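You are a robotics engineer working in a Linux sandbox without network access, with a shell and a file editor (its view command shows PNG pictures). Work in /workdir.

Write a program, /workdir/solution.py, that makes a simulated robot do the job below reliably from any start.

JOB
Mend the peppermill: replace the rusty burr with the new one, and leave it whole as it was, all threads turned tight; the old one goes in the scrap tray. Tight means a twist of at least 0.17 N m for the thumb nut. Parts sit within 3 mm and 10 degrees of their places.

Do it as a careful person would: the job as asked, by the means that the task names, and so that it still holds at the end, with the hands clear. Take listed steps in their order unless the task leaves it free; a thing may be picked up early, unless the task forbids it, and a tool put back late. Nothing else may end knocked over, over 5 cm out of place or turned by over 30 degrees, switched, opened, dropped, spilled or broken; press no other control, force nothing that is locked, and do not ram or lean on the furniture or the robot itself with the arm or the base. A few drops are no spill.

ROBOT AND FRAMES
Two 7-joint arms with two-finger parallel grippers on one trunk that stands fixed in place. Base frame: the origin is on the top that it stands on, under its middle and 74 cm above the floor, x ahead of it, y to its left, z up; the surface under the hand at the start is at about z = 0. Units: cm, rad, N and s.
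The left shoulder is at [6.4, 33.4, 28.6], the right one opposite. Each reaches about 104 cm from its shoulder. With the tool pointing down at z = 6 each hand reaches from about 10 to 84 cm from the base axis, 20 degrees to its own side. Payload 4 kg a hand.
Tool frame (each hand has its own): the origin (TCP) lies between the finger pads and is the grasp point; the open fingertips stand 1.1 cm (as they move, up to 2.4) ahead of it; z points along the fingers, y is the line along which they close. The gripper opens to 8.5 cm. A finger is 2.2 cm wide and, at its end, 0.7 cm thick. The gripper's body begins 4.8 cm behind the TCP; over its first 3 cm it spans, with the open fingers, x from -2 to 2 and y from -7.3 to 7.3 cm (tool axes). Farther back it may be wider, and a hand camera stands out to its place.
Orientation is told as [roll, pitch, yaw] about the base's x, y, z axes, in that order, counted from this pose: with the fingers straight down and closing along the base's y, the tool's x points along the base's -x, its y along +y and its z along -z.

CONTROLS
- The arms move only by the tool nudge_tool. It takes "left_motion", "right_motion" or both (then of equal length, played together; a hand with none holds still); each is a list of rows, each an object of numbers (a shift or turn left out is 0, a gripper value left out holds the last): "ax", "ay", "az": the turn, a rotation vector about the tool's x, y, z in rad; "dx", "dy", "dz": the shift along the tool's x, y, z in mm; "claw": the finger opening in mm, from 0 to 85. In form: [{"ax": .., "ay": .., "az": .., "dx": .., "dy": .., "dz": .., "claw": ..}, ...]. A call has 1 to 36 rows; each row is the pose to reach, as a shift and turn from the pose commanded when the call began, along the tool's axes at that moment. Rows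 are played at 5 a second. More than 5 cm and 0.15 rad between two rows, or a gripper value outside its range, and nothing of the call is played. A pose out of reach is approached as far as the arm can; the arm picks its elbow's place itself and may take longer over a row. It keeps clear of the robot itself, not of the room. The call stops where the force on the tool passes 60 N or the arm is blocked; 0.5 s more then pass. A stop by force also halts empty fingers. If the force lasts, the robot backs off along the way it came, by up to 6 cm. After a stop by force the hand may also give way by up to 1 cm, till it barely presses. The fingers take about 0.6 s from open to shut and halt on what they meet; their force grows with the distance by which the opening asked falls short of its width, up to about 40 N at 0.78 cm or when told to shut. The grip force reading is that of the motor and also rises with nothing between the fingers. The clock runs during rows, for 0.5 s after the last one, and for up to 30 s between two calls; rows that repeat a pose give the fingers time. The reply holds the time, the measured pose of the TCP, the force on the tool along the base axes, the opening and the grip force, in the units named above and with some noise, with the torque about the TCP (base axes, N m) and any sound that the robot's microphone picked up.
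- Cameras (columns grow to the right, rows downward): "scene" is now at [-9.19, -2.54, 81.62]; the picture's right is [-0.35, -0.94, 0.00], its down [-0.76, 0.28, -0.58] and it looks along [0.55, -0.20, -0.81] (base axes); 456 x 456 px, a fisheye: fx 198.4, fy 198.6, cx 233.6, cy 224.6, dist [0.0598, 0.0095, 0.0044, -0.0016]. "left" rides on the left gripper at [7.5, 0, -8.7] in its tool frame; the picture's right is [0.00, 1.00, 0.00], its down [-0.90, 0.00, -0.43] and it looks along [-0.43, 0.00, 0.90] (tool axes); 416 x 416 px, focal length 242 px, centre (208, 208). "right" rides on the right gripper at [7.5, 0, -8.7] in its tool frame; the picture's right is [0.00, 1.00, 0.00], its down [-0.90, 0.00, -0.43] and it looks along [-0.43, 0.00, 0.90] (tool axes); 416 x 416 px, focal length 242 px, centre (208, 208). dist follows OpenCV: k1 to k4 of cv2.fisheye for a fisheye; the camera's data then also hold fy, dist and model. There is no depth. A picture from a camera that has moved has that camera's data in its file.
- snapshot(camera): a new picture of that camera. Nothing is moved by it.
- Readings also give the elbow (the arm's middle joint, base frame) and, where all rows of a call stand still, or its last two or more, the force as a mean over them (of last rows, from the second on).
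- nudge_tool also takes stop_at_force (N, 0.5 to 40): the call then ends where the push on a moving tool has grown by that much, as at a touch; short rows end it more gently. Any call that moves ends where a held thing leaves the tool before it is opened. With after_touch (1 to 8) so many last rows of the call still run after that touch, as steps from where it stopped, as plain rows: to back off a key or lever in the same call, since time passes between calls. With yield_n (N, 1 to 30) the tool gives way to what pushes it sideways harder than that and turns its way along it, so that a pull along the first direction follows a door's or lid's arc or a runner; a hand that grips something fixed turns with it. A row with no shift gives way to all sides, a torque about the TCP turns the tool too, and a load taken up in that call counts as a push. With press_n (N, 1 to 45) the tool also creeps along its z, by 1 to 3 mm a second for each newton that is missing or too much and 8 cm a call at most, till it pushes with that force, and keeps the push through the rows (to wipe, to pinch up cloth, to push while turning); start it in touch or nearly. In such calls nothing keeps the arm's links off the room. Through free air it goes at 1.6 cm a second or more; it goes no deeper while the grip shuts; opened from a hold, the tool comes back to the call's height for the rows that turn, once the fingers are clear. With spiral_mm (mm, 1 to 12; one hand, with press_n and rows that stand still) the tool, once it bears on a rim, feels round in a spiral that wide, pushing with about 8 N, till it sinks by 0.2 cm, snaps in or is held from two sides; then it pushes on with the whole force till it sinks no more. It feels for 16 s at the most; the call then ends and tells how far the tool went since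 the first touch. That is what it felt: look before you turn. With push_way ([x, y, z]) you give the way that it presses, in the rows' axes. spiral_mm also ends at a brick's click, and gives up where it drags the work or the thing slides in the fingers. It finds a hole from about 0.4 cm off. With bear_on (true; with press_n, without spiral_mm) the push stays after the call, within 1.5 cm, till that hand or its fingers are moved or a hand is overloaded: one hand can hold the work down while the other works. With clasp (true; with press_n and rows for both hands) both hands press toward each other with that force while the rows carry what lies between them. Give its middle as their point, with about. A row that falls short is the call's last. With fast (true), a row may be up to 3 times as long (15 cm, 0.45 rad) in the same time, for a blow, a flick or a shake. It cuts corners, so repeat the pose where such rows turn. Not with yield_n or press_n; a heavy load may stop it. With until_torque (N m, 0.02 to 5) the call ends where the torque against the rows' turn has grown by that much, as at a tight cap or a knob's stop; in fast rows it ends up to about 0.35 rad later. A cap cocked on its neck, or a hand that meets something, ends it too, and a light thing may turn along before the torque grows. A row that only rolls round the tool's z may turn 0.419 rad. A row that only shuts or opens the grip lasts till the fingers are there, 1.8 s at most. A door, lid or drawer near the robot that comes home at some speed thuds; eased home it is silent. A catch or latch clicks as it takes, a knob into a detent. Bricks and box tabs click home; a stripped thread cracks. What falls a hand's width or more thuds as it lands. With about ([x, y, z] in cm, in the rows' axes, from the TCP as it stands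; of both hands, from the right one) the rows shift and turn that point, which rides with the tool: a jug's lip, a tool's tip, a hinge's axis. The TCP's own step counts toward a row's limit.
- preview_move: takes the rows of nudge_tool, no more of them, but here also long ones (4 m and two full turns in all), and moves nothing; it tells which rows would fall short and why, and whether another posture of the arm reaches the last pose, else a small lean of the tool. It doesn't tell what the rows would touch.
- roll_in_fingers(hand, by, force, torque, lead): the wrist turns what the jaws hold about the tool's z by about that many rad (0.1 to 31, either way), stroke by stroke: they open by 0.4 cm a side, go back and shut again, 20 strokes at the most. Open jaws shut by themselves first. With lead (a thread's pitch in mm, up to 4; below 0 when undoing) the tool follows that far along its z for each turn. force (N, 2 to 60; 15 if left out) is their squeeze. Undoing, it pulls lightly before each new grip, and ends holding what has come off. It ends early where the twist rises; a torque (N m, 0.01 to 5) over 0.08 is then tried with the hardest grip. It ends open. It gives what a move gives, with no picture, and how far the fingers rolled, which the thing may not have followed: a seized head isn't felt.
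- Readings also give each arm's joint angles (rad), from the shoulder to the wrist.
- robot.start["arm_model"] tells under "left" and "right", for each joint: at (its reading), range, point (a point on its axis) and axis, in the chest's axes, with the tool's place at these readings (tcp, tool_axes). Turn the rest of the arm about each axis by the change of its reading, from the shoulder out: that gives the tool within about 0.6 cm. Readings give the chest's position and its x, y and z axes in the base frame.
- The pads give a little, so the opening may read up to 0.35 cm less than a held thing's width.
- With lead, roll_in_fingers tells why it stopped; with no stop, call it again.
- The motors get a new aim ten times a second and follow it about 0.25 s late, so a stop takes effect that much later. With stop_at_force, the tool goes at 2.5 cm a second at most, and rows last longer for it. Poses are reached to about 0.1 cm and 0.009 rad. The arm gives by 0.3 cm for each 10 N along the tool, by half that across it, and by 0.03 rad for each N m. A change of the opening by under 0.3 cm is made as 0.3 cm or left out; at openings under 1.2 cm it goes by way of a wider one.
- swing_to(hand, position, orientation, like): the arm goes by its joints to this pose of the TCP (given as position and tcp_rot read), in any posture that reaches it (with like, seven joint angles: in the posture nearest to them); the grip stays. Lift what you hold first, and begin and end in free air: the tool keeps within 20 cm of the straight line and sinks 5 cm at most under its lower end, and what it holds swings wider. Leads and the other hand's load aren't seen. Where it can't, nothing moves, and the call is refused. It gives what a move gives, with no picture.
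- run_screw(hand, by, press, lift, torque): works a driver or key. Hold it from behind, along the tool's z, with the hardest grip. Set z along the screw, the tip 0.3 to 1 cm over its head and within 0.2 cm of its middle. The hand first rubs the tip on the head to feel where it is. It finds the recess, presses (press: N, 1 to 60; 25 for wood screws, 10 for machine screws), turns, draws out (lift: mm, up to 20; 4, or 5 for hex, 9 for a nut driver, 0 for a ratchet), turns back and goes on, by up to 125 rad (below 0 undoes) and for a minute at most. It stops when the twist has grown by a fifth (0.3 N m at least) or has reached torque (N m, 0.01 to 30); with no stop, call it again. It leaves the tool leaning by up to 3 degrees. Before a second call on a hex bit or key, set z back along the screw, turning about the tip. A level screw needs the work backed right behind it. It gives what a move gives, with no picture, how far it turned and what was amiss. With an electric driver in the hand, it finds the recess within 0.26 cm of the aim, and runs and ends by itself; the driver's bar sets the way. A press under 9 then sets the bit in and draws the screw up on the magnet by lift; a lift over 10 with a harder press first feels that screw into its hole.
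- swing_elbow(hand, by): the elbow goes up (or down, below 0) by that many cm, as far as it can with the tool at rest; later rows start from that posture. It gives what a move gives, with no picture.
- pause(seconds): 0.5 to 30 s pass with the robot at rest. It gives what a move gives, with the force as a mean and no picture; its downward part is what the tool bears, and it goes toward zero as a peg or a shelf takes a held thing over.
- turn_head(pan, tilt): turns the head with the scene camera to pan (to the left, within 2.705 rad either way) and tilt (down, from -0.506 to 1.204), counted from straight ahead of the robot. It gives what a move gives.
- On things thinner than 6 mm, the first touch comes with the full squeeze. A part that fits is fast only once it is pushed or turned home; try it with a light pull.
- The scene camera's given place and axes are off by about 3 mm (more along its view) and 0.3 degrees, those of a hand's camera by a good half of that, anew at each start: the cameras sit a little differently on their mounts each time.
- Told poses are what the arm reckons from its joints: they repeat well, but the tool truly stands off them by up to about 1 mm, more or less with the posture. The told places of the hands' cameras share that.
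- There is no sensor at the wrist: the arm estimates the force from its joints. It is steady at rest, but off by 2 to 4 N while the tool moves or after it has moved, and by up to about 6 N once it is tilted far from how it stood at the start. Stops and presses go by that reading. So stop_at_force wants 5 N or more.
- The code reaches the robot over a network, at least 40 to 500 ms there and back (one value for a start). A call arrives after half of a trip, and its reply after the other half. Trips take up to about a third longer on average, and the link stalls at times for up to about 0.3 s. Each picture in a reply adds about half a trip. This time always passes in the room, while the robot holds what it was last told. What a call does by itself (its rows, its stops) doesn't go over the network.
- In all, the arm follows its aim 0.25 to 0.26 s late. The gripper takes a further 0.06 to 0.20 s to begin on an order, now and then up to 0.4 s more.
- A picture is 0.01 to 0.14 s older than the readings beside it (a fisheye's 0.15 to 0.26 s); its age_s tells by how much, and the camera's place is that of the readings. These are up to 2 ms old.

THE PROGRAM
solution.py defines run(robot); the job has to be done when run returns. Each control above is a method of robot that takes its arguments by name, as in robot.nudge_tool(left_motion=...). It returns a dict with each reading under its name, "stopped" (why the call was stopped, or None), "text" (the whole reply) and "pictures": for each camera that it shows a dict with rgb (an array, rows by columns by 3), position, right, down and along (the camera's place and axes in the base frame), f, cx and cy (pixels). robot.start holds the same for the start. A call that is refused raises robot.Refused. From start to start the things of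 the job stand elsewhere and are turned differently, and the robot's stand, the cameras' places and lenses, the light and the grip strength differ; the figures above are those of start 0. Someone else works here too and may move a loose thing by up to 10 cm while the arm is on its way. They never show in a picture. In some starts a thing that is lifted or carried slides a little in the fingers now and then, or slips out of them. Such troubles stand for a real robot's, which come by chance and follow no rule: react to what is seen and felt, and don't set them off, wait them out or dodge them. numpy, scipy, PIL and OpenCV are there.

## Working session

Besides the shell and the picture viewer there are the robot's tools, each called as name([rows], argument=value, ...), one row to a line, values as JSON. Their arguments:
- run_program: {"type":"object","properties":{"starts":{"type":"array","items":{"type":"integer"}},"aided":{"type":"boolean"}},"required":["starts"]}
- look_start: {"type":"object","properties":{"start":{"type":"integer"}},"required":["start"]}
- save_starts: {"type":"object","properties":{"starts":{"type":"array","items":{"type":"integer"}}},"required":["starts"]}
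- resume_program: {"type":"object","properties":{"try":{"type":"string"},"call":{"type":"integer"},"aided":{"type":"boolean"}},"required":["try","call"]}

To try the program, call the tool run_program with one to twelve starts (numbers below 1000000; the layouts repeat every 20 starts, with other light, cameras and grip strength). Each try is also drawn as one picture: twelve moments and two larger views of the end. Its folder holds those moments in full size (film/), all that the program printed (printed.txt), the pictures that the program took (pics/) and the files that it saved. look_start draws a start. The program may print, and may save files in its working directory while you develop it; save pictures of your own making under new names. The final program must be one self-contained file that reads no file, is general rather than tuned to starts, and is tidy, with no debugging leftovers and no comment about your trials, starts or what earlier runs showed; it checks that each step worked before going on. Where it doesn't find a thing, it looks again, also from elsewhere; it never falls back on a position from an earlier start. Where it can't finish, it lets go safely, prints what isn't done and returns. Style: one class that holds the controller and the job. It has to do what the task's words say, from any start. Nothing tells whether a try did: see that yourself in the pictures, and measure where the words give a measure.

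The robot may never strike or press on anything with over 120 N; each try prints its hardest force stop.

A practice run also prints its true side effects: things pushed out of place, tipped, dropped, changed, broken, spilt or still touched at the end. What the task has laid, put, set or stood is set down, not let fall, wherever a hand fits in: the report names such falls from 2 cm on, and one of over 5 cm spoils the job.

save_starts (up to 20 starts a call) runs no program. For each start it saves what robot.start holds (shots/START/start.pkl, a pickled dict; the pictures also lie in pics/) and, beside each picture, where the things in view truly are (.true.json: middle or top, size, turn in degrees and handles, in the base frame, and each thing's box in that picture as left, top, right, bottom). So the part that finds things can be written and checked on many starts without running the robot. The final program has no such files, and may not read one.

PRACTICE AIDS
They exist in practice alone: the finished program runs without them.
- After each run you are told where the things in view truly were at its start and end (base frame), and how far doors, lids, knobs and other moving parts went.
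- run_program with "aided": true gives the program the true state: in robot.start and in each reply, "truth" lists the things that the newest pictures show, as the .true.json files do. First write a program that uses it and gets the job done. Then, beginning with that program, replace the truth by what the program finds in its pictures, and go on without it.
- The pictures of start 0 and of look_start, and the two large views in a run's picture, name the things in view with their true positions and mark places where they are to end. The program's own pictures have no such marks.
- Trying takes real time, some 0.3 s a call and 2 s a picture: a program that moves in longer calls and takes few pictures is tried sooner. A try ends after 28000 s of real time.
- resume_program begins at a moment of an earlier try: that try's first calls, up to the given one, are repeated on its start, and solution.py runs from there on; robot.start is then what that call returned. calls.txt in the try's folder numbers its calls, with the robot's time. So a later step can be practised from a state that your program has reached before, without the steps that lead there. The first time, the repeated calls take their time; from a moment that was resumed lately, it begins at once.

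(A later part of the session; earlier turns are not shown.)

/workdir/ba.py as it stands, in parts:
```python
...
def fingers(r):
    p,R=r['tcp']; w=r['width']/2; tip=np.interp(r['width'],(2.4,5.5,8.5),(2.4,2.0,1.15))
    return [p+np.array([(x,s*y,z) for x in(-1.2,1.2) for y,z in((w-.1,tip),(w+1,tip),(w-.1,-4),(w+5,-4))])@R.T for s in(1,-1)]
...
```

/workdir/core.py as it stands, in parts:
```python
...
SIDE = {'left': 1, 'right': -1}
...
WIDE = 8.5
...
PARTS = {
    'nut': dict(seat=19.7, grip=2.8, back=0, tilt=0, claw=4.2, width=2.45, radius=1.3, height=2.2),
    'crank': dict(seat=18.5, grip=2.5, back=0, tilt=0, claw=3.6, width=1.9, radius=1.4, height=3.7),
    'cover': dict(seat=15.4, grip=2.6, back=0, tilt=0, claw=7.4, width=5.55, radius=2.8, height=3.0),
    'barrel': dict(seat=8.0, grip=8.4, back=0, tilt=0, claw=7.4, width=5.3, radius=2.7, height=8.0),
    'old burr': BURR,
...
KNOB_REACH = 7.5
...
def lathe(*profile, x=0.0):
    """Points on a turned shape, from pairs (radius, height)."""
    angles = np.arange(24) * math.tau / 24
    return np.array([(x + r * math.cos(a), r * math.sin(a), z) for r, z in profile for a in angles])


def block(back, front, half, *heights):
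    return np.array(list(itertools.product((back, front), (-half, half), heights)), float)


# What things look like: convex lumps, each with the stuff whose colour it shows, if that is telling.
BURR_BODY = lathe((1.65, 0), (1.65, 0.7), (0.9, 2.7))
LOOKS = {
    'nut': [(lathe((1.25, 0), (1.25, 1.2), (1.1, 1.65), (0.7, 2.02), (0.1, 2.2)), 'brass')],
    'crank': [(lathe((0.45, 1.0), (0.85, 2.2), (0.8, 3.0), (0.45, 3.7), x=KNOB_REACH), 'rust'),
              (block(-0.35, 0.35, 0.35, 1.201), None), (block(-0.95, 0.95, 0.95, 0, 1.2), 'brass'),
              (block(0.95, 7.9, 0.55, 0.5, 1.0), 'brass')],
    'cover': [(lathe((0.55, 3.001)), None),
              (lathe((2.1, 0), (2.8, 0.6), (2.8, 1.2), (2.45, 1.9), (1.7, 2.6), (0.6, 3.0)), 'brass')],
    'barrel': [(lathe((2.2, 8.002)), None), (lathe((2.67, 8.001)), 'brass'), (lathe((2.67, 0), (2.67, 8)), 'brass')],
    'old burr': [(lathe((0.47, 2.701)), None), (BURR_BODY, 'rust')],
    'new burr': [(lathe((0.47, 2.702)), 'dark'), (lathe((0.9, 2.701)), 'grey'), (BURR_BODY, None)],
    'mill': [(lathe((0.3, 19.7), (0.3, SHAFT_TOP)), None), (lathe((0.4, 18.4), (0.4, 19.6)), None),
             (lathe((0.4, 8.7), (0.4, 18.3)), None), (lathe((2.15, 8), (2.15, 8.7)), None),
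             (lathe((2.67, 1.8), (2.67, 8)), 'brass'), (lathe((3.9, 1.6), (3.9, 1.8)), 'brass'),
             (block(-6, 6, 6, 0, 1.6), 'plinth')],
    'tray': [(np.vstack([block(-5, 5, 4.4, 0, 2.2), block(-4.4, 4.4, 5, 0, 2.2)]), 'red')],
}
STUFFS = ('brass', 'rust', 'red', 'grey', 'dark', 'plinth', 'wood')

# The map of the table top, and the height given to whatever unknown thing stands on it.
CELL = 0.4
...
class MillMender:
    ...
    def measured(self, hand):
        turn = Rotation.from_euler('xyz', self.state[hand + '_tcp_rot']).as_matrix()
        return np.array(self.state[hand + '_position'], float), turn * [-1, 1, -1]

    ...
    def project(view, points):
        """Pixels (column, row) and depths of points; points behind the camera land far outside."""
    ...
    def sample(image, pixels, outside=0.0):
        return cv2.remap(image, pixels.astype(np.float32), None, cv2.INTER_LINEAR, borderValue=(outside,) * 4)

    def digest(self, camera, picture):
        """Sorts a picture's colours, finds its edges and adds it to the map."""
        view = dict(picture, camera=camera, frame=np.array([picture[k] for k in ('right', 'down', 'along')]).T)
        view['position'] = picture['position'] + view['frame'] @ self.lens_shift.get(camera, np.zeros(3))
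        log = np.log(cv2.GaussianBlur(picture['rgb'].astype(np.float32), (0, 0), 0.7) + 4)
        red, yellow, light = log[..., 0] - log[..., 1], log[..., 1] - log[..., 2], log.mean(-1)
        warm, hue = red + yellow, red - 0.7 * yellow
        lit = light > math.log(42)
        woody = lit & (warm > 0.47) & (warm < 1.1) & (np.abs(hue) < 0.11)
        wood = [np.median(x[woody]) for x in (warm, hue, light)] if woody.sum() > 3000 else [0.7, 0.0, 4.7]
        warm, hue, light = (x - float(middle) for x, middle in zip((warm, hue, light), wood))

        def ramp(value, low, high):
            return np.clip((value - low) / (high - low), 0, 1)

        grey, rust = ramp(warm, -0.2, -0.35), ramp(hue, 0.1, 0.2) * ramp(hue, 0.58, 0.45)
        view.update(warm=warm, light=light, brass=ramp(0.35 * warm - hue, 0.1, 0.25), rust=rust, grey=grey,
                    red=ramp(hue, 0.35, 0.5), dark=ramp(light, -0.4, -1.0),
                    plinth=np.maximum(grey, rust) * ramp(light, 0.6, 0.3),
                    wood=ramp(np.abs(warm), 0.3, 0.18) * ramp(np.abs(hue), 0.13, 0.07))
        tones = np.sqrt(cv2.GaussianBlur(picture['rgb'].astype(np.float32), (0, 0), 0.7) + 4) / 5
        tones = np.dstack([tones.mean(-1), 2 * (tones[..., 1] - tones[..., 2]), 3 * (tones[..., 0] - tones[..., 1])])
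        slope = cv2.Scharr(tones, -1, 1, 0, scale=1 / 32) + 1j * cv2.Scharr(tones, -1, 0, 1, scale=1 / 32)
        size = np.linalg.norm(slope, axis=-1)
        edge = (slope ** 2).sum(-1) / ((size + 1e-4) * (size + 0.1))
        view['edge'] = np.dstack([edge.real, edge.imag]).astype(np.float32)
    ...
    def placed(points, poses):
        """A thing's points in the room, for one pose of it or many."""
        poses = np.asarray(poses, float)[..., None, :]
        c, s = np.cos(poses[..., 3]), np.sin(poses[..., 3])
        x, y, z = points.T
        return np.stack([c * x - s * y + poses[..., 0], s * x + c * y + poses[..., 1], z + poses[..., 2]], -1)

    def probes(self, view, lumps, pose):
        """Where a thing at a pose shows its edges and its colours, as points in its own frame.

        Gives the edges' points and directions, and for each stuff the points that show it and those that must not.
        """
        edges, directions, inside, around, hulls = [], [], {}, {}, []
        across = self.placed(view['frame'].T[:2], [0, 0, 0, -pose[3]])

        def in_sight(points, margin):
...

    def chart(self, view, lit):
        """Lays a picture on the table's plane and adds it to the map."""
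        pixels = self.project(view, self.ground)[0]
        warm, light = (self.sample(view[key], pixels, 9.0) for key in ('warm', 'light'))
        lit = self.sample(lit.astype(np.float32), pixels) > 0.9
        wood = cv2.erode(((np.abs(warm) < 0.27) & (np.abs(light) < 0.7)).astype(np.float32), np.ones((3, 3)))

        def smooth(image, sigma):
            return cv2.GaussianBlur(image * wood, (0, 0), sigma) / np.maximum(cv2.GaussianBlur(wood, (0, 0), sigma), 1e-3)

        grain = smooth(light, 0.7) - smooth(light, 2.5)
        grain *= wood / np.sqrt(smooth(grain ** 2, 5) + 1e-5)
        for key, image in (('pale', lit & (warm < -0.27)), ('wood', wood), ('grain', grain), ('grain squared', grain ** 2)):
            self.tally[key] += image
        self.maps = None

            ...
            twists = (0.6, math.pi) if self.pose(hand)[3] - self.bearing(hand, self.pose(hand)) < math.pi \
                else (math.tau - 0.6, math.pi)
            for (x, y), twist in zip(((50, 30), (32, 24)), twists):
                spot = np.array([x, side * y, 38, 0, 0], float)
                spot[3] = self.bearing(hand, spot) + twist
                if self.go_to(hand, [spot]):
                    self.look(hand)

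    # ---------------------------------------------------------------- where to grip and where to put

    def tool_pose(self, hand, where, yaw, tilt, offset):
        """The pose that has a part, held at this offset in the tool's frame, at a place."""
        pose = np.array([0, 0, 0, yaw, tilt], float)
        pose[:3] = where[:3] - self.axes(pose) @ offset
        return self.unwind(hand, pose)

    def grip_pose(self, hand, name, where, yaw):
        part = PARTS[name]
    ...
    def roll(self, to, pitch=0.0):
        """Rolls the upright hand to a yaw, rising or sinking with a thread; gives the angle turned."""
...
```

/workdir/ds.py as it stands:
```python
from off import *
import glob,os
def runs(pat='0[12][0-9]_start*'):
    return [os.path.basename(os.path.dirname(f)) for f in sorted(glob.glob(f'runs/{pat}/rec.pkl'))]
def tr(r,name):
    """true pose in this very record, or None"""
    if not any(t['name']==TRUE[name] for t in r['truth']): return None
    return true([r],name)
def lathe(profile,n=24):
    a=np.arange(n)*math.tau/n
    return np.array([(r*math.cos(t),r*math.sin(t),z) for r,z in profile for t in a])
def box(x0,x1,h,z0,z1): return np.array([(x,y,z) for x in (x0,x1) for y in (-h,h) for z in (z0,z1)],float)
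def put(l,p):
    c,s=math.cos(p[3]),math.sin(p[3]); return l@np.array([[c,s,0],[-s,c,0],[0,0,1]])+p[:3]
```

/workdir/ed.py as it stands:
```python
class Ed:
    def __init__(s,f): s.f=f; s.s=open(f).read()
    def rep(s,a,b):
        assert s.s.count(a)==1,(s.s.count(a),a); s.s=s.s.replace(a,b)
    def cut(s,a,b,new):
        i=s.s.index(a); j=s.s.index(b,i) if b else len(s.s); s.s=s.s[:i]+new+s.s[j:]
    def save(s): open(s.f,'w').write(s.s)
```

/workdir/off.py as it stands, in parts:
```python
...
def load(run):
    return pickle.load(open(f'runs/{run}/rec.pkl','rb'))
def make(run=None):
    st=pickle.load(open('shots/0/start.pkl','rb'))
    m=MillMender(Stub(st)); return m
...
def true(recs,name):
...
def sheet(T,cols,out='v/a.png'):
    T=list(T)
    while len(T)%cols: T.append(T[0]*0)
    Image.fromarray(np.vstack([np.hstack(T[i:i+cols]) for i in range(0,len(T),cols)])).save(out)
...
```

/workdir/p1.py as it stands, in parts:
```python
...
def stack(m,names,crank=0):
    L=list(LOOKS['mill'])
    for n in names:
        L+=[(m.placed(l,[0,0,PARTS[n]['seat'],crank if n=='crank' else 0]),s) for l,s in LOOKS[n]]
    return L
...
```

```bash
cd /workdir && cp core.py core_v1.py && python - <<'E'
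from ed import Ed
e=Ed('core.py')
e.cut("# What things look like","# The map of the table top",'''# What things look like: convex lumps, each with the stuff whose colour it shows, if that is telling.
BURR_BODY = lathe((1.68, 0), (1.68, 0.9), (0.9, 2.7))
COLUMN = (lathe((2.98, 3.15), (2.69, 8)), 'brass')
FLANGE = (lathe((4.19, 2.5), (4.19, 2.6)), 'brass')
LOOKS = {
    'nut': [(lathe((1.22, 1.35), (1.03, 1.7), (0.55, 2.05), (0.1, 2.2)), 'brass'), (lathe((1.15, 0), (1.2, 1.35)), None)],
    'crank': [(lathe((0.53, 1.0), (0.85, 2.15), (0.87, 3.1), (0.47, 3.7), x=KNOB_REACH), 'rust'),
              (block(-0.29, 0.29, 0.29, 1.24), None), (block(-0.91, 0.91, 0.91, 0, 1.23), 'brass'),
              (block(0.95, 7.9, 0.57, 0.7, 0.75), 'brass')],
    'cover': [(lathe((0.45, 3.01)), None),
              (lathe((2.1, 0), (2.81, 1.0), (2.76, 1.46), (2.57, 1.9), (1.7, 2.6), (0.6, 3.0)), 'brass')],
    'barrel': [(lathe((2.25, 8.01)), None), (lathe((2.75, 0), (2.7, 7.95), (2.6, 8)), 'brass')],
    'old burr': [(lathe((0.46, 2.72)), None), (lathe((0.9, 2.71)), None), (BURR_BODY, 'rust')],
    'new burr': [(lathe((0.46, 2.72)), 'dark'), (lathe((0.9, 2.71)), 'grey'), (BURR_BODY, None)],
    'mill': [COLUMN, FLANGE, (block(-5.93, 5.93, 5.93, 0.4, 1.97), 'plinth')],
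    'tray': [(np.vstack([block(-5, 5, 4.4, 0, 2.2), block(-4.4, 4.4, 5, 0, 2.2)]), 'red')],
}
BUILD = ('burr', 'barrel', 'cover', 'crank', 'nut')

''')
e.cut("    def probes(self","    def chart(self",'''    def outline(self, view, points):
        """The convex outline of points in a picture: its corners' numbers and pixels, and its sides' outward normals."""
        pixels, depth = self.project(view, points)
        order = cv2.convexHull(pixels.astype(np.float32), returnPoints=False)[:, 0]
        if depth.min() < 2 or len(order) < 3:
            return None
        sides = np.roll(pixels[order], -1, 0) - pixels[order]
        return order, pixels[order], sides[:, ::-1] * [1, -1] / (np.linalg.norm(sides, axis=1)[:, None] + 1e-9)

    def probes(self, view, lumps, pose, screens=()):
        """Where a thing at a pose shows its edges and its colours, past the fingers and other screens.

        Gives points in the thing's frame: those of its edges with their directions, those that show each stuff,
        and those just outside it.
        """
        edges, directions, inside, around = [np.zeros((0, 3))], [[]], {}, [np.zeros((0, 3))]
        across = self.placed(view['frame'].T[:2], [0, 0, 0, -pose[3]])
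        outlines = [*view['fingers'], *filter(None, (self.outline(view, screen) for screen in screens))]

        def in_sight(points, margin):
            pixels = self.project(view, self.placed(points, pose))[0]
            keep = ((pixels > 1) & (pixels < len(view['rgb']) - 2)).all(1)
            for _, corners, normals in outlines:
                keep &= (pixels @ normals.T - (corners * normals).sum(1)).max(1) > margin
            return keep

        for lump, stuff in sorted(lumps, key=lambda item: -item[0][:, 2].max()):
            outline = self.outline(view, self.placed(lump, pose))
            if not outline:
                continue
            order, corners, normals = outline
            run = np.append(0, np.cumsum(np.linalg.norm(np.roll(corners, -1, 0) - corners, axis=1)))
            marks = np.linspace(0, run[-1], int(np.clip(run[-1] / 3, 8, 60)), endpoint=False)
            rim = np.stack([np.interp(marks, run, column) for column in lump[[*order, order[0]]].T], -1)
            outward = normals[np.searchsorted(run, marks, 'right') - 1]
            keep = in_sight(rim, 1.0)
            edges.append(rim[keep])
            directions.append(np.arctan2(outward[keep, 1], outward[keep, 0]))
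            if stuff:
                points = np.vstack([rim - 0.22 * outward @ across, (rim + rim.mean(0))[::2] / 2])[::2]
                inside[stuff] = np.vstack([inside.get(stuff, points[:0]), points[in_sight(points, 0.3)]])
            around.append((rim + 0.5 * outward @ across)[::2])
            outlines.append(outline)
        around = np.vstack(around)
        return np.vstack(edges), np.concatenate(directions), inside, around[in_sight(around, 1.0)]

    def read(self, view, key, points, poses):
        return self.sample(view[key], self.project(view, self.placed(points, poses))[0])

    def edge_fit(self, view, probes, poses):
        """How well a thing's edges fall on a picture's, from 0 to 1, for each pose."""
        edges, directions = probes[:2]
        if len(edges) < 8:
            return np.zeros(len(poses))
        expected = np.stack([np.cos(2 * directions), np.sin(2 * directions)], -1)
        return (self.read(view, 'edge', edges, poses) * expected).sum(-1).mean(-1)

    def colour_fit(self, view, probes, poses):
        """How well a picture shows a thing's colours on it and not round it, from 0 to 1, for each pose."""
        inside, around = {stuff: points for stuff, points in probes[2].items() if len(points)}, probes[3]
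        if not inside or len(around) < 4:
            return None
        shown = np.prod([self.read(view, stuff, points, poses).mean(-1) for stuff, points in inside.items()], 0)
        spilt = np.max([self.read(view, stuff, around, poses).mean(-1) for stuff in inside], 0)
        return shown ** (1 / len(inside)) * (1 - spilt)

    def refine(self, views, lumps, pose, freedoms, screens=()):
        """Shifts a pose by up to each of its freedoms till the thing's edges fit the pictures best; and how well."""
        pose, freedoms = np.array(pose, float), np.array(freedoms, float)
        count = {1: 12, 2: 8, 3: 5, 4: 3}[len(freedoms)]
        while np.abs(freedoms[:, :3]).max() > 0.04 or np.abs(freedoms[:, 3]).max() > 0.006:
            poses = pose + np.array(list(itertools.product(np.linspace(-1, 1, 2 * count + 1), repeat=len(freedoms)))) @ freedoms
            scores = np.mean([self.edge_fit(view, self.probes(view, lumps, pose, screens), poses) for view in views], 0)
            pose, freedoms, count = poses[scores.argmax()], freedoms * 1.5 / count, min(count, 4)
        return pose, scores.max()

    def hunt(self, views, lumps, centre, reach, turns=(0.0,), step=0.4):
        """Poses within reach of a centre at which the pictures show a thing's colours, the likeliest first."""
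        tile = np.array([(x, y, 0, 0) for x, y in itertools.product(step * np.arange(-12, 13), repeat=2)])
        offsets = 25 * step * np.arange(-round(reach / step / 25), round(reach / step / 25) + 1)
        found = []
        for x, y, turn in itertools.product(centre[0] + offsets, centre[1] + offsets, turns):
            pose = np.array([x, y, centre[2], turn])
            poses, total, weight = pose + tile, np.zeros(len(tile)), np.full(len(tile), 0.6)
            for view in views:
                pixels = self.project(view, poses[:, :3])[0]
                seen = ((pixels > 4) & (pixels < len(view['rgb']) - 5)).all(1)
                scores = self.colour_fit(view, self.probes(view, lumps, poses[seen].mean(0)), poses) if seen.any() else None
                if scores is not None:
                    total, weight = total + scores * seen, weight + seen
            scores = total / weight
            found += [(scores[i], poses[i]) for i in np.argsort(-scores)[:30] if scores[i] > 0.06]
        best = []
        for score, pose in sorted(found, key=lambda item: -item[0]):
            if all(np.linalg.norm((pose - other)[:2]) > 2.5 for _, other in best):
                best.append((score, pose))
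        return best[:6]

''')
e.rep("""        log = np.log(cv2""","""        view['fingers'] = [self.outline(view, finger) for finger in self.fingers(camera)] if camera in SIDE else []
        log = np.log(cv2""")
e.rep("""    def digest(self""",'''    def fingers(self, hand):
        """The corners of a hand's two fingers; they reach further as they close."""
        (place, frame), width = self.measured(hand), self.state[hand + '_gripper_width']
        tip, pad = np.interp(width, (2.4, 5.5, WIDE), (2.4, 2.0, 1.15)), width / 2 - 0.1
        corners = np.array([(x, y, z) for x in (-1.2, 1.2) for y, z in ((pad, tip), (pad + 1.1, tip), (pad, -2), (pad + 4, -2))])
        return [place + corners * [1, side, 1] @ frame.T for side in (1, -1)]

    def digest(self''')
e.save()
E
cat > p7.py <<'E'
from ds import *
import time
np.set_printoptions(suppress=True,linewidth=200)
ALL=runs('022_*')+runs('019_start2*')+runs('016_start[07]')
def see(m,r):
    h=r['camera'] if r['camera'] in SIDE else 'right'
    m.state=dict(m.state); p,R=r['tcp']; m.state[h+'_position']=p; m.state[h+'_tcp_rot']=Rotation.from_matrix(R*[-1,1,-1]).as_euler('xyz'); m.state[h+'_gripper_width']=r['width']
    return m.digest(r['camera'],r['picture'])
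def show(c,t): return ' '.join('%.2f%s'%(s,'*' if np.linalg.norm((p-t)[:2])<1.5 else '(%.0f,%.0f)'%tuple(p[:2])) for s,p in c[:4])
if __name__=='__main__':
  for run in ALL+runs('016_start1*')+runs('016_start[59]'):
    recs=load(run); m=make(); m.held=True
    V=[see(m,r) for r in recs if r['tag']=='start']; V2=[see(m,r) for r in recs if r['tag']=='mill']
    if not V2: continue
    n=len(V)+len(V2)
    t0=time.time(); L=[(core_lathe((2.8,3),(2.8,17),(1.2,21)),'brass'),(core_lathe((6,1.9)),'plinth')] if 0 else None
    import core
    L=[(core.lathe((2.8,3),(2.8,17),(1.7,18)),'brass'),(FLANGE[0],None),(core.lathe((6.4,1.9)),'plinth')]
    c=m.hunt(V,L,(40,0,0),60,step=0.8); print(run,'mill',show(c,true(recs[:n],'mill')),'%.1fs'%(time.time()-t0))
    H=[v for v in V+V2 if v['camera']!='scene']
    for name,step in (('tray',0.8),('new burr',0.4)):
        t0=time.time(); c=m.hunt(H,LOOKS[name],(40,0,0),60,step=step); print('      ',name,show(c,true(recs[:n],name)),'%.1fs'%(time.time()-t0))
E
python p7.py
```

```text
022_start102 mill 0.39* 0.28(53,37) 0.24(58,35) 0.15(50,37) 0.8s
       tray 0.35* 0.32(38,43) 0.29(35,42) 0.15(30,41) 0.6s
       new burr 0.50(16,-50) 0.46* 0.43(11,-40) 0.41(11,-47) 2.2s
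022_start103 mill 0.39* 0.31(53,36) 0.25(55,38) 0.15(50,37) 0.8s
       tray 0.36* 0.35* 0.31(34,36) 0.21(30,33) 0.5s
       new burr 0.47* 0.43(17,-52) 0.41(11,-41) 0.38(-1,63) 2.4s
022_start104 mill 0.43* 0.24(51,-18) 0.22(60,69) 0.21(51,-23) 0.8s
       tray 0.40* 0.40(81,-31) 0.33(78,-33) 0.24(80,-29) 0.6s
       new burr 0.47(0,55) 0.44(0,60) 0.40(25,57) 0.38(5,60) 2.5s
022_start106 mill 0.42* 0.29(54,-15) 0.14(70,32) 0.12(-6,-50) 0.8s
       tray 0.35* 0.30(80,-26) 0.28(82,-24) 0.22(83,-30) 0.6s
       new burr 0.55(2,59) 0.46(27,61) 0.37(27,58) 0.36(28,64) 2.3s
022_start110 mill 0.39* 0.30(53,37) 0.25(54,34) 0.14(21,-13) 0.8s
       tray 0.37* 0.31(37,41) 0.30(34,42) 0.30(35,46) 0.6s
       new burr 0.59(-15,-11) 0.51(16,-52) 0.44* 0.44(11,-41) 2.4s
022_start111 mill 0.38* 0.26(56,34) 0.24(53,35) 0.23(58,37) 0.9s
       tray 0.40* 0.33(30,44) 0.30(26,44) 0.30(29,41) 0.6s
       new burr 0.45(-15,-11) 0.43(15,-51) 0.38(-0,63) 0.38(16,55) 2.5s
022_start117 mill 0.37* 0.27(12,4) 0.25(14,7) 0.22(61,-66) 0.9s
       tray 0.44* 0.32(12,-14) 0.28(10,-17) 0.27(10,-9) 0.6s
       new burr 0.52(89,35) 0.38(89,61) 0.36(92,35) 0.34(92,61) 2.3s
022_start118 mill 0.35* 0.25(12,4) 0.21(63,-31) 0.20(58,-66) 0.8s
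       tray 0.35* 0.35(18,-9) 0.28(19,-6) 0.28(20,-13) 0.6s
       new burr 0.42(16,51) 0.42(-2,65) 0.39* 0.34(17,-52) 2.3s
019_start21 mill 0.36* 0.23(53,37) 0.15(57,-67) 0.15(19,-13) 0.8s
       tray 0.36* 0.33* 0.30(33,32) 0.27(29,34) 0.6s
       new burr 0.42(16,-51) 0.38(2,60) 0.37(-14,-10) 0.37(-2,64) 2.2s
019_start25 mill 0.36* 0.26(54,-15) 0.20(85,58) 0.20(57,-14) 0.9s
       tray 0.39* 0.36(90,-15) 0.32(91,-12) 0.30(89,-18) 0.6s
       new burr 0.60(2,59) 0.44(27,60) 0.43* 0.43(1,62) 2.3s
019_start29 mill 0.40* 0.30(54,35) 0.24(57,34) 0.22(72,4) 0.9s
       tray 0.43* 0.35(34,38) 0.31(28,38) 0.30(31,42) 0.6s
       new burr 0.43* 0.40(-0,65) 0.38(15,-53) 0.36(40,-65) 2.5s
016_start0 mill 0.45* 0.26(51,-19) 0.24(48,-21) 0.18(53,-22) 0.9s
       tray 0.38* 0.32(85,-16) 0.31(82,-18) 0.17(90,-14) 0.6s
       new burr 0.46(0,56) 0.46(3,60) 0.44(0,60) 0.43* 2.5s
016_start7 mill 0.33* 0.26(12,4) 0.21(63,-30) 0.16(67,46) 0.9s
       tray 0.46* 0.31(6,-16) 0.31(3,-19) 0.31(6,-22) 0.6s
       new burr 0.41* 0.38(16,52) 0.37(-10,-22) 0.33(80,-24) 2.4s
016_start1 mill 0.33* 0.24(58,35) 0.22(56,34) 0.21(58,38) 0.9s
       tray 0.34(34,35) 0.30* 0.29(31,38) 0.24(28,36) 0.6s
       new burr 0.45(11,-46) 0.44(11,-52) 0.43(16,-52) 0.42(11,-41) 2.2s
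016_start13 mill 0.39* 0.28(54,34) 0.24(52,37) 0.16(20,-13) 0.9s
       tray 0.45* 0.37(33,50) 0.32(34,55) 0.31(30,52) 0.6s
       new burr 0.52(17,-51) 0.44(11,-40) 0.42(11,-46) 0.40(-14,-10) 2.4s
016_start17 mill 0.36* 0.22(14,7) 0.22(13,2) 0.21(16,4) 0.9s
       tray 0.52* 0.32(10,-16) 0.31(8,-14) 0.31(13,-14) 0.6s
       new burr 0.40* 0.38(7,-22) 0.35(89,36) 0.33(91,62) 2.5s
016_start18 mill 0.36* 0.26(62,68) 0.25(12,4) 0.24(64,-31) 0.9s
       tray 0.35* 0.33(20,-8) 0.30(18,-9) 0.28(18,-11) 0.6s
       new burr 0.43(15,54) 0.40(89,62) 0.37* 0.37(8,-22) 2.4s
016_start5 mill 0.40* 0.23(56,-14) 0.23(53,-16) 0.21(62,66) 0.9s
       tray 0.38* 0.33(87,-14) 0.32(90,-11) 0.30(90,-16) 0.6s
       new burr 0.68* 0.62(2,59) 0.47(27,60) 0.46(2,63) 2.6s
016_start9 mill 0.37* 0.27(53,37) 0.23(56,34) 0.14(21,-13) 0.9s
       tray 0.46* 0.32(34,38) 0.31(29,38) 0.29(31,42) 0.6s
       new burr 0.58(17,-50) 0.44(11,-41) 0.42(11,-45) 0.40(11,-48) 2.5s
```

```bash
cd /workdir && python - <<'E'
from ed import Ed
e=Ed('core.py')
e.rep("return shown ** (1 / len(inside)) * (1 - spilt)","return shown ** (1 / len(inside)) * (1 - spilt) * (0.15 + 0.85 * self.read(view, 'wood', around, poses).mean(-1))")
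e.rep("rust=rust, grey=grey,","rust=rust,\n                    steel=grey * ramp(light, -0.4, -0.1),")
e.rep("2.71)), 'grey')","2.71)), 'steel')")
e.save()
e=Ed('p7.py')
e.rep("print('      ',name,show(c,true(recs[:n],name)),'%.1fs'%(time.time()-t0))","""t=true(recs[:n],name); s=show(c,t); E=[]
        for sc,p in c[:4]:
            S=[v for v in H if len(m.probes(v,LOOKS[name],p)[0])>(40 if name=='tray' else 20)]
            if not S: E.append((0,p)); continue
            q,es=m.refine(S,LOOKS[name],p,np.diag([3,3,0,0.8])[[0,1,3]] if name=='tray' else np.diag([.7,.7,0,0])[:2]); E.append((es,q))
        print('      ',name,s,'|',show(E,t),'%.1fs'%(time.time()-t0))""")
e.save()
E
python p7.py
```

```text
022_start102 mill 0.25* 0.19(53,37) 0.15(58,35) 0.11(19,-13) 1.0s
       tray 0.22(39,40) 0.21* 0.18(36,42) 0.17(37,39) | 0.74* 0.73* 0.72* 0.73* 1.3s
       new burr 0.45* 0.19(17,-50) 0.18(10,-40) 0.16(10,-49) | 0.58* 0.00(17,-50) 0.10(11,-39) 0.13(11,-50) 2.1s
022_start103 mill 0.23* 0.18(58,35) 0.16(53,35) 0.09(21,-13) 1.0s
       tray 0.21(38,34) 0.20* 0.13(38,30) 0.12(30,35) | 0.72* 0.72* 0.10(39,26) -0.01(29,37) 1.3s
       new burr 0.40* 0.16(78,14) 0.15(10,-40) 0.15(10,-44) | 0.62* 0.11(78,13) 0.10(11,-40) 0.05(11,-43) 2.1s
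022_start104 mill 0.26* 0.14(56,68) 0.14(51,-18) 0.13(59,67) 1.0s
       tray 0.28* 0.27(81,-31) 0.23(78,-33) 0.21(78,-30) | 0.72* 0.73* 0.73* 0.73* 1.0s
       new burr 0.25(5,59) 0.18* 0.17(-0,56) 0.15(-0,64) | 0.00(5,59) 0.45* 0.13(0,56) 0.00(-0,64) 2.2s
022_start106 mill 0.32* 0.17(53,-15) 0.14(58,-17) 0.10(66,61) 1.0s
       tray 0.22* 0.18(82,-24) 0.18(79,-27) 0.14(83,-30) | 0.71* 0.71* 0.68* 0.73* 1.0s
       new burr 0.20(15,-57) 0.17(18,50) 0.16(63,58) 0.15(64,55) | 0.05(16,-57) 0.07(17,49) 0.02(64,59) 0.06(65,55) 2.1s
022_start110 mill 0.25* 0.15(57,35) 0.14(52,37) 0.14(55,38) 1.0s
       tray 0.25* 0.21* 0.20(36,46) 0.19(33,43) | 0.72* 0.72* 0.72* 0.72* 1.2s
       new burr 0.39* 0.17(66,-7) 0.17(10,-40) 0.16(2,60) | 0.56* -0.04(65,-7) 0.10(11,-40) 0.12(2,61) 2.1s
022_start111 mill 0.23* 0.16(53,35) 0.14(58,37) 0.13(66,-64) 1.0s
       tray 0.30* 0.22(26,45) 0.19(23,45) 0.19(31,42) | 0.72* 0.72* 0.69* 0.71* 1.1s
       new burr 0.28* 0.15(-9,-29) 0.15(2,60) 0.14(8,-38) | 0.52* 0.11(-9,-30) 0.03(1,61) 0.13(8,-38) 2.1s
022_start117 mill 0.23* 0.14(70,-62) 0.13(63,-62) 0.13(14,7) 1.0s
       tray 0.30* 0.19(14,-13) 0.18(8,-14) 0.16(10,-17) | 0.67* 0.67* 0.69* 0.68* 1.1s
       new burr 0.23* 0.15(18,-64) 0.15(16,-59) 0.14(17,-61) | 0.45* 0.05(17,-65) 0.04(17,-58) 0.05(17,-62) 2.0s
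022_start118 mill 0.24* 0.14(63,-31) 0.13(55,-64) 0.13(58,-66) 1.0s
       tray 0.24(18,-10) 0.22(21,-11) 0.20(20,-8) 0.17(16,-11) | 0.66* 0.17(21,-8) 0.68* 0.70* 1.1s
       new burr 0.33* 0.15(-3,-63) 0.12(16,52) 0.12(66,-61) | 0.55* 0.07(-4,-63) 0.00(16,52) 0.07(66,-61) 1.9s
019_start21 mill 0.22* 0.16(53,37) 0.12(58,37) 0.11(57,-67) 1.0s
       tray 0.22* 0.17(33,32) 0.17(36,34) 0.17(33,40) | 0.62* 0.62* 0.61* 0.21(35,38) 1.2s
       new burr 0.21* 0.14(94,26) 0.13(7,-38) 0.13(91,28) | 0.46* 0.04(95,27) 0.09(8,-38) 0.03(92,28) 1.9s
019_start25 mill 0.26* 0.15(85,58) 0.14(53,-15) 0.14(56,-14) 0.9s
       tray 0.25* 0.23(90,-15) 0.19(90,-10) 0.18(88,-10) | 0.00* 0.73* 0.77* 0.77* 0.8s
       new burr 0.37* 0.32(-3,64) 0.17(16,52) 0.14(82,60) | 0.51* 0.00(-3,64) 0.06(16,52) 0.10(82,60) 2.0s
019_start29 mill 0.25* 0.16(53,37) 0.15(58,35) 0.12(72,4) 1.0s
       tray 0.32* 0.22(31,42) 0.21(34,38) 0.18(32,44) | 0.70* 0.70* 0.70* 0.27(31,42) 1.2s
       new burr 0.33* 0.13(70,-5) 0.13(7,-38) 0.13(-4,-55) | 0.57* 0.06(71,-4) 0.09(8,-38) 0.01(-3,-55) 2.0s
016_start0 mill 0.28* 0.16(48,-21) 0.16(53,-21) 0.14(50,-18) 1.0s
       tray 0.27* 0.20(83,-14) 0.19(83,-18) 0.19(80,-15) | 0.70* 0.71* 0.67* 0.70* 0.9s
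       new burr 0.40* 0.24(53,16) 0.24(4,58) 0.20(53,19) | 0.62* 0.03(52,15) 0.00(4,58) 0.04(53,20) 2.1s
016_start7 mill 0.20* 0.13(13,2) 0.13(63,-30) 0.12(12,6) 1.1s
       tray 0.39* 0.22(6,-15) 0.20(3,-19) 0.19(6,-22) | 0.63* 0.61* 0.66* 0.72* 1.0s
       new burr 0.38* 0.28(80,-24) 0.22(83,-24) 0.12(93,30) | 0.50* 0.04(80,-25) 0.08(83,-23) 0.07(92,31) 2.1s
016_start1 mill 0.20* 0.14(58,35) 0.14(53,37) 0.10(20,-13) 1.0s
       tray 0.20* 0.17(36,34) 0.17* 0.17(32,38) | 0.63* 0.55* 0.61* 0.57* 1.2s
       new burr 0.15(11,-40) 0.15(10,-48) 0.14* 0.13(-14,-30) | 0.11(11,-40) 0.07(10,-49) 0.36* 0.19(-14,-30) 2.1s
016_start13 mill 0.26* 0.20(53,37) 0.15(58,37) 0.11(20,-13) 1.0s
       tray 0.31* 0.24(34,50) 0.20(38,53) 0.19(34,48) | 0.71* 0.71* 0.71* 0.70* 1.2s
       new burr 0.30* 0.19(17,-51) 0.15(2,61) 0.15(11,-40) | 0.58* 0.00(17,-51) 0.07(2,62) 0.10(11,-40) 2.1s
016_start17 mill 0.21* 0.14(16,6) 0.11(15,2) 0.08(63,-30) 1.0s
       tray 0.43* 0.21(10,-16) 0.19(8,-14) 0.19(14,-13) | 0.69* 0.68* 0.68* 0.69* 1.1s
       new burr 0.37* 0.16(57,61) 0.15(58,63) 0.14(56,15) | 0.61* 0.06(56,61) 0.14(57,64) -0.01(57,15) 2.1s
016_start18 mill 0.23* 0.19(62,67) 0.15(59,66) 0.14(66,68) 1.0s
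       tray 0.21* 0.19(19,-8) 0.16(21,-13) 0.15(17,-10) | 0.63* 0.63* 0.63* 0.64* 1.2s
       new burr 0.34* 0.28(83,-22) 0.13(-2,-63) 0.11(16,53) | 0.40* 0.05(83,-21) 0.05(-2,-64) 0.00(16,53) 2.0s
016_start5 mill 0.30* 0.17(53,-16) 0.16(62,65) 0.14(58,70) 0.9s
       tray 0.27* 0.22(87,-14) 0.20(90,-11) 0.19(89,-16) | 0.73* 0.74* 0.72* 0.73* 0.8s
       new burr 0.61* 0.23(82,22) 0.15(40,-3) 0.14(65,57) | 0.51* 0.03(81,21) 0.01(41,-2) 0.06(65,56) 2.0s
016_start9 mill 0.22* 0.17(53,37) 0.15(58,37) 0.11(20,-13) 1.0s
       tray 0.33* 0.21(31,42) 0.19(34,38) 0.17(32,44) | 0.65* 0.65* 0.65* 0.23(31,42) 1.1s
       new burr 0.30* 0.15(10,-48) 0.14(17,-50) 0.14(10,-40) | 0.50* 0.08(11,-48) 0.00(17,-50) 0.12(11,-39) 2.0s
```

```bash
cd /workdir && cat > p8.py <<'E'
from p7 import *
def crop(m,v,p,half,S=200):
    u,d=m.project(v,p); k=S/(2*half*v['f']/d); M=np.array([[k,0,S/2-k*u[0]],[0,k,S/2-k*u[1]]])
    return [cv2.warpAffine(x,M,(S,S),flags=cv2.INTER_CUBIC) for x in (v['rgb'],(255*np.dstack([v['steel'],v['wood'],v['dark']])).astype(np.uint8))]
if __name__=='__main__':
  T=[]
  for run in ('022_start106','016_start1','022_start104'):
    recs=load(run); m=make(); m.held=True
    V=[see(m,r) for r in recs if r['tag'] in('start','mill') and r['camera']!='scene']; t=true(recs[:11],'new burr'); k=0
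    for v in V:
        pr=m.probes(v,LOOKS['new burr'],t)
        if len(pr[0])>20:
            G=t+np.array([(x,y,0,0) for x in np.arange(-.4,.41,.1) for y in np.arange(-.4,.41,.1)])
            print(run,np.round(v['position']),m.colour_fit(v,pr,G).max().round(2),m.edge_fit(v,pr,G).max().round(2))
            if k<4: T+=crop(m,v,t[:3]+[0,0,1.5],3); k+=1
    while len(T)%8: T.append(T[0]*0)
  sheet(T,8)
E
python p8.py
```

```text
022_start106 [ 23. -22.  55.] 0.0 0.52
022_start106 [38.  1. 47.] 0.09 0.07
022_start106 [ 43. -26.  47.] 0.0 0.61
022_start106 [ 52. -23.  40.] 0.34 0.64
022_start106 [ 62. -19.  40.] 0.0 0.65
022_start106 [58. -9. 40.] 0.19 0.63
022_start106 [ 48. -13.  40.] 0.16 0.61
016_start1 [29. 40. 53.] 0.0 0.64
016_start1 [44. 35. 47.] 0.13 0.67
016_start1 [39. 22. 47.] 0.59 0.67
016_start1 [50. 30. 40.] 0.41 0.51
016_start1 [61. 31. 40.] 0.42 0.65
016_start1 [60. 42. 40.] 0.55 0.68
016_start1 [49. 41. 40.] 0.0 0.64
022_start104 [ 31. -44.  53.] 0.17 0.55
022_start104 [30.  3. 56.] 0.0 0.26
022_start104 [ 44. -35.  47.] 0.11 0.58
022_start104 [ 46. -28.  40.] 0.45 0.65
022_start104 [ 57. -25.  40.] 0.0 0.65
022_start104 [ 54. -14.  40.] 0.58 0.68
022_start104 [ 44. -17.  40.] 0.51 0.54
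```

View /workdir/v/a.png

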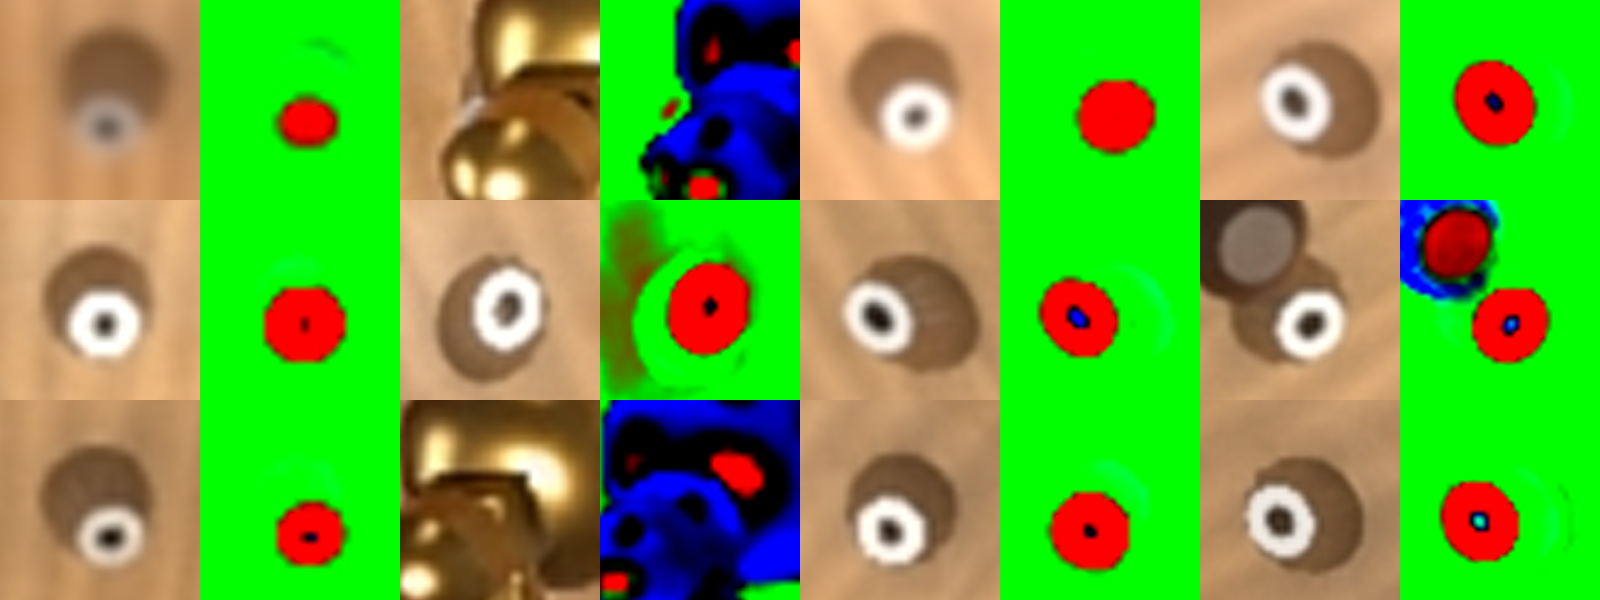

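```bash
cd /workdir && python - <<'E'
from ed import Ed
e=Ed('core.py')
e.rep("2.72)), 'dark')","2.72)), None)")
e.rep(" dark=ramp(light, -0.4, -1.0),","")
e.rep("return best[:6]","return best[:8]")
e.save()
E
python p7.py | grep burr
```

```text
       new burr 0.87* 0.41(82,26) 0.33(74,26) 0.32(85,24) | 0.58* 0.01(83,26) 0.05(74,26) 0.09(84,24) 2.1s
       new burr 0.67* 0.38(104,-64) 0.35(86,15) 0.34(78,15) | 0.62* 0.15(104,-64) 0.04(86,14) 0.03(79,15) 2.0s
       new burr 0.74* 0.34(18,55) 0.33(56,-5) 0.32(47,-9) | 0.45* 0.05(18,54) 0.03(56,-6) 0.08(47,-8) 2.1s
       new burr 0.67* 0.32(18,52) 0.31(60,-0) 0.31(25,59) | 0.37* 0.08(17,51) 0.08(61,0) 0.02(25,59) 2.1s
       new burr 0.67* 0.32(12,64) 0.29(9,61) 0.28(76,17) | 0.56* 0.12(12,65) 0.16(8,61) 0.03(75,17) 2.1s
       new burr 0.53* 0.38(88,16) 0.36(85,16) 0.32(-9,-28) | 0.52* 0.00(89,15) -0.04(85,16) 0.10(-9,-28) 2.1s
       new burr 0.55* 0.53(2,-30) 0.36(1,-34) 0.29(31,33) | 0.45* -0.01(3,-31) 0.09(0,-34) -0.01(30,32) 2.2s
       new burr 0.43* 0.30(29,18) 0.28(27,24) 0.27(88,38) | 0.55* 0.02(29,18) 0.02(27,24) 0.08(88,38) 2.2s
       new burr 0.68* 0.34(76,30) 0.34(69,30) 0.31(78,31) | 0.46* 0.05(76,31) 0.08(70,29) 0.07(77,31) 2.0s
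       new burr 0.67* 0.36(61,-0) 0.36(16,53) 0.32(25,60) | 0.51* 0.08(61,0) 0.03(16,52) 0.01(25,60) 2.0s
       new burr 0.50* 0.40(55,-7) 0.38(60,-7) 0.32(64,-7) | 0.57* 0.00(54,-7) -0.02(60,-7) -0.01(64,-7) 1.9s
       new burr 0.73* 0.35(56,-5) 0.34(49,-6) 0.33(28,-3) | 0.62* 0.12(56,-4) 0.08(48,-5) 0.01(27,-2) 2.0s
       new burr 0.74* 0.28(82,-24) 0.28(25,28) 0.27(24,19) | 0.50* 0.04(82,-23) 0.04(24,29) 0.02(24,19) 2.3s
       new burr 0.60* 0.33(68,30) 0.30(70,13) 0.30(78,30) | 0.36* 0.03(68,30) 0.07(70,13) 0.05(77,30) 2.0s
       new burr 0.66* 0.29(76,24) 0.29(87,21) 0.29(69,26) | 0.58* 0.02(76,24) 0.01(88,22) 0.12(70,25) 2.1s
       new burr 0.69* 0.48(2,-30) 0.32(2,-34) 0.30(32,34) | 0.61* 0.00(2,-31) 0.05(1,-34) 0.01(31,34) 2.3s
       new burr 0.59* 0.31(90,48) 0.29(27,25) 0.29(34,4) | 0.40* 0.04(90,48) 0.02(27,24) 0.10(35,5) 2.2s
       new burr 0.73* 0.30(26,59) 0.30(18,-6) 0.29(33,-4) | 0.51* 0.04(25,58) 0.02(17,-6) 0.00(32,-4) 1.9s
       new burr 0.56* 0.34(79,22) 0.33(62,19) 0.31(74,21) | 0.50* 0.05(78,22) 0.03(62,20) 0.03(74,20) 2.3s
```

```bash
cd /workdir && python - <<'E'
from ed import Ed
e=Ed('core.py')
e.rep("""        view['position'] = picture['position'] + view['frame'] @ self.lens_shift.get(camera, np.zeros(3))
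""","""        view['position'] = picture['position'] + view['frame'] @ self.lens_shift.get(camera, np.zeros(3))
""")
e.rep("""    # ---------------------------------------------------------------- where to grip and where to put
""",'''    # ---------------------------------------------------------------- finding things

    def mill_lumps(self, names):
        """The mill's lumps with these parts on it."""
        lumps = list(LOOKS['mill'])
        for name in names:
            turn = self.things[name][3] - self.things['mill'][3]
            lumps += [(self.placed(lump, [0, 0, self.things[name][2], turn]), stuff) for lump, stuff in LOOKS[name]]
        return lumps

    def best_turn(self, views, lumps, pose):
        """The yaw at which a thing's edges fit the pictures best."""
        fits = [self.refine(views, lumps, [*pose[:3], yaw], [[0, 0, 0, 0.15]]) for yaw in np.arange(0, math.tau, 0.26)]
        return max(fits, key=lambda fit: fit[1])[0][3]

    def calibrate(self, views, lumps):
        """Finds the mill's place and the camera's true seat on the hand, from pictures all round the mill."""
        rows, places, yaws, scores = [np.c_[np.zeros((3, 2)), 0.3 * np.eye(3)]], [np.zeros(3)], [], []
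        for view in views:
            pose = self.refine([view], lumps, self.things['mill'], [[0.8, 0, 0, 0], [0, 0.8, 0, 0], [0, 0, 0, 0.04]])[0]
            sight = pose[:3] + [0, 0, 16] - view['position']
            freedoms = [[0.1, 0, 0, 0], [0, 0.1, 0, 0], [0, 0, 0, 0.015], [*0.5 * sight / sight[2], 0]]
            pose, score = self.refine([view], lumps, pose, freedoms)
            rows.append(np.c_[np.eye(3, 2), -view['frame']])
            places.append(pose[:3])
            yaws.append(pose[3])
            scores.append(score)
        solution = np.linalg.lstsq(np.vstack(rows), np.concatenate(places), rcond=None)[0]
        self.log('CAL', np.round(solution, 2), np.round(np.degrees(yaws), 1), np.round(scores, 2), np.round(np.abs(np.vstack(rows) @ solution - np.concatenate(places)).max(), 2))
        return np.array([*solution[:2], 0, np.mean(yaws)]), solution[2:], np.mean(scores)

    # ---------------------------------------------------------------- where to grip and where to put
''')
e.save()
E
cat > p9.py <<'E'
from p7 import *
from p8 import crop
ROUND=('nut','cover','barrel')
def setup(run,verbose=False):
    recs=load(run); m=make(); m.held=True
    if verbose: m.log=lambda *a: print(*a,end=' ')
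    R=[r for r in recs if r['tag']=='mill']; t=true(recs[:12],'mill'); V=[see(m,r) for r in R]
    m.things['mill']=t.copy()
    for n in ('nut','crank','cover','barrel'): m.things[n]=np.array([*t[:2],PARTS[n]['seat'],t[3]])
    L=m.mill_lumps(('nut','crank','cover','barrel'))
    if verbose:
        t0=time.time(); y=m.best_turn(V,L,t+[.2,-.2,0,0]); print('turn err %.1f %.1fs'%(math.degrees(math.remainder(y-t[3],math.tau)),time.time()-t0),end=' ')
    p,s,sc=m.calibrate(V,L); m.lens_shift[R[0]['camera']]=s; m.things['mill']=p
    if verbose: print('err',np.round((p-t)[:2],2))
    return m,recs,p-t
if __name__=='__main__':
    for run in ALL: setup(run,True)
E
python p9.py
```

```text
turn err -2.8 1.6s CAL [54.89 36.12  0.06  0.05  0.28] [-180.  -179.3 -180.  -179.9] [0.56 0.58 0.54 0.53] 0.12 err [-0.11  0.12]
turn err -0.4 1.6s CAL [54.83 35.84 -0.08 -0.01  0.15] [-180.4 -180.  -180.1 -179.9] [0.56 0.56 0.56 0.53] 0.11 err [-0.17 -0.16]
turn err 2.7 1.6s CAL [ 50.23 -20.94   0.01  -0.24   0.05] [-0.1  0.5  0.1  0.1] [0.56 0.54 0.59 0.58] 0.07 err [0.23 0.06]
turn err 1.6 1.5s CAL [ 54.84 -16.02  -0.2   -0.18   0.17] [-0.6  0.1  0.1 -0.1] [0.5  0.51 0.54 0.53] 0.06 err [-0.16 -0.02]
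turn err -2.5 1.5s CAL [54.92 36.05  0.07  0.11 -0.28] [179.4 180.3 180.2 180. ] [0.6  0.61 0.57 0.54] 0.08 err [-0.08  0.05]
turn err -1.6 1.5s CAL [55.1  35.97 -0.11 -0.02  0.29] [-180.  -179.9 -180.5 -180.1] [0.6  0.62 0.58 0.56] 0.09 err [ 0.1  -0.03]
turn err -1.8 1.5s CAL [13.86  4.99  0.13  0.25  0.11] [-90.1 -89.9 -90.  -89.6] [0.6  0.59 0.58 0.55] 0.08 err [-0.14 -0.01]
turn err -1.7 1.6s CAL [14.02  4.83 -0.03  0.11 -0.12] [-90.6 -90.6 -90.4 -89.6] [0.57 0.58 0.56 0.54] 0.05 err [ 0.02 -0.17]
turn err -0.4 1.6s CAL [54.98 35.95 -0.2   0.1   0.24] [-180.2 -179.9 -180.4 -179.7] [0.55 0.55 0.53 0.5 ] 0.12 err [-0.02 -0.05]
turn err 2.3 1.6s CAL [ 54.89 -15.96  -0.13  -0.04   0.03] [-0.2  0.   0.3  0.2] [0.55 0.53 0.56 0.57] 0.04 err [-0.11  0.04]
turn err -2.8 1.5s CAL [54.98 36.11  0.07  0.03  0.12] [179.9 180.2 179.7 180.3] [0.56 0.56 0.53 0.5 ] 0.04 err [-0.02  0.11]
turn err 1.9 1.5s CAL [ 49.93 -21.     0.08  -0.02  -0.03] [-0.3 -0.2 -0.4 -0.2] [0.6  0.58 0.64 0.61] 0.04 err [-0.07 -0.  ]
turn err -2.0 1.5s CAL [14.    4.84  0.21 -0.   -0.53] [-90.3 -89.7 -90.  -89.6] [0.59 0.57 0.57 0.52] 0.16 err [ 0.   -0.16]
```

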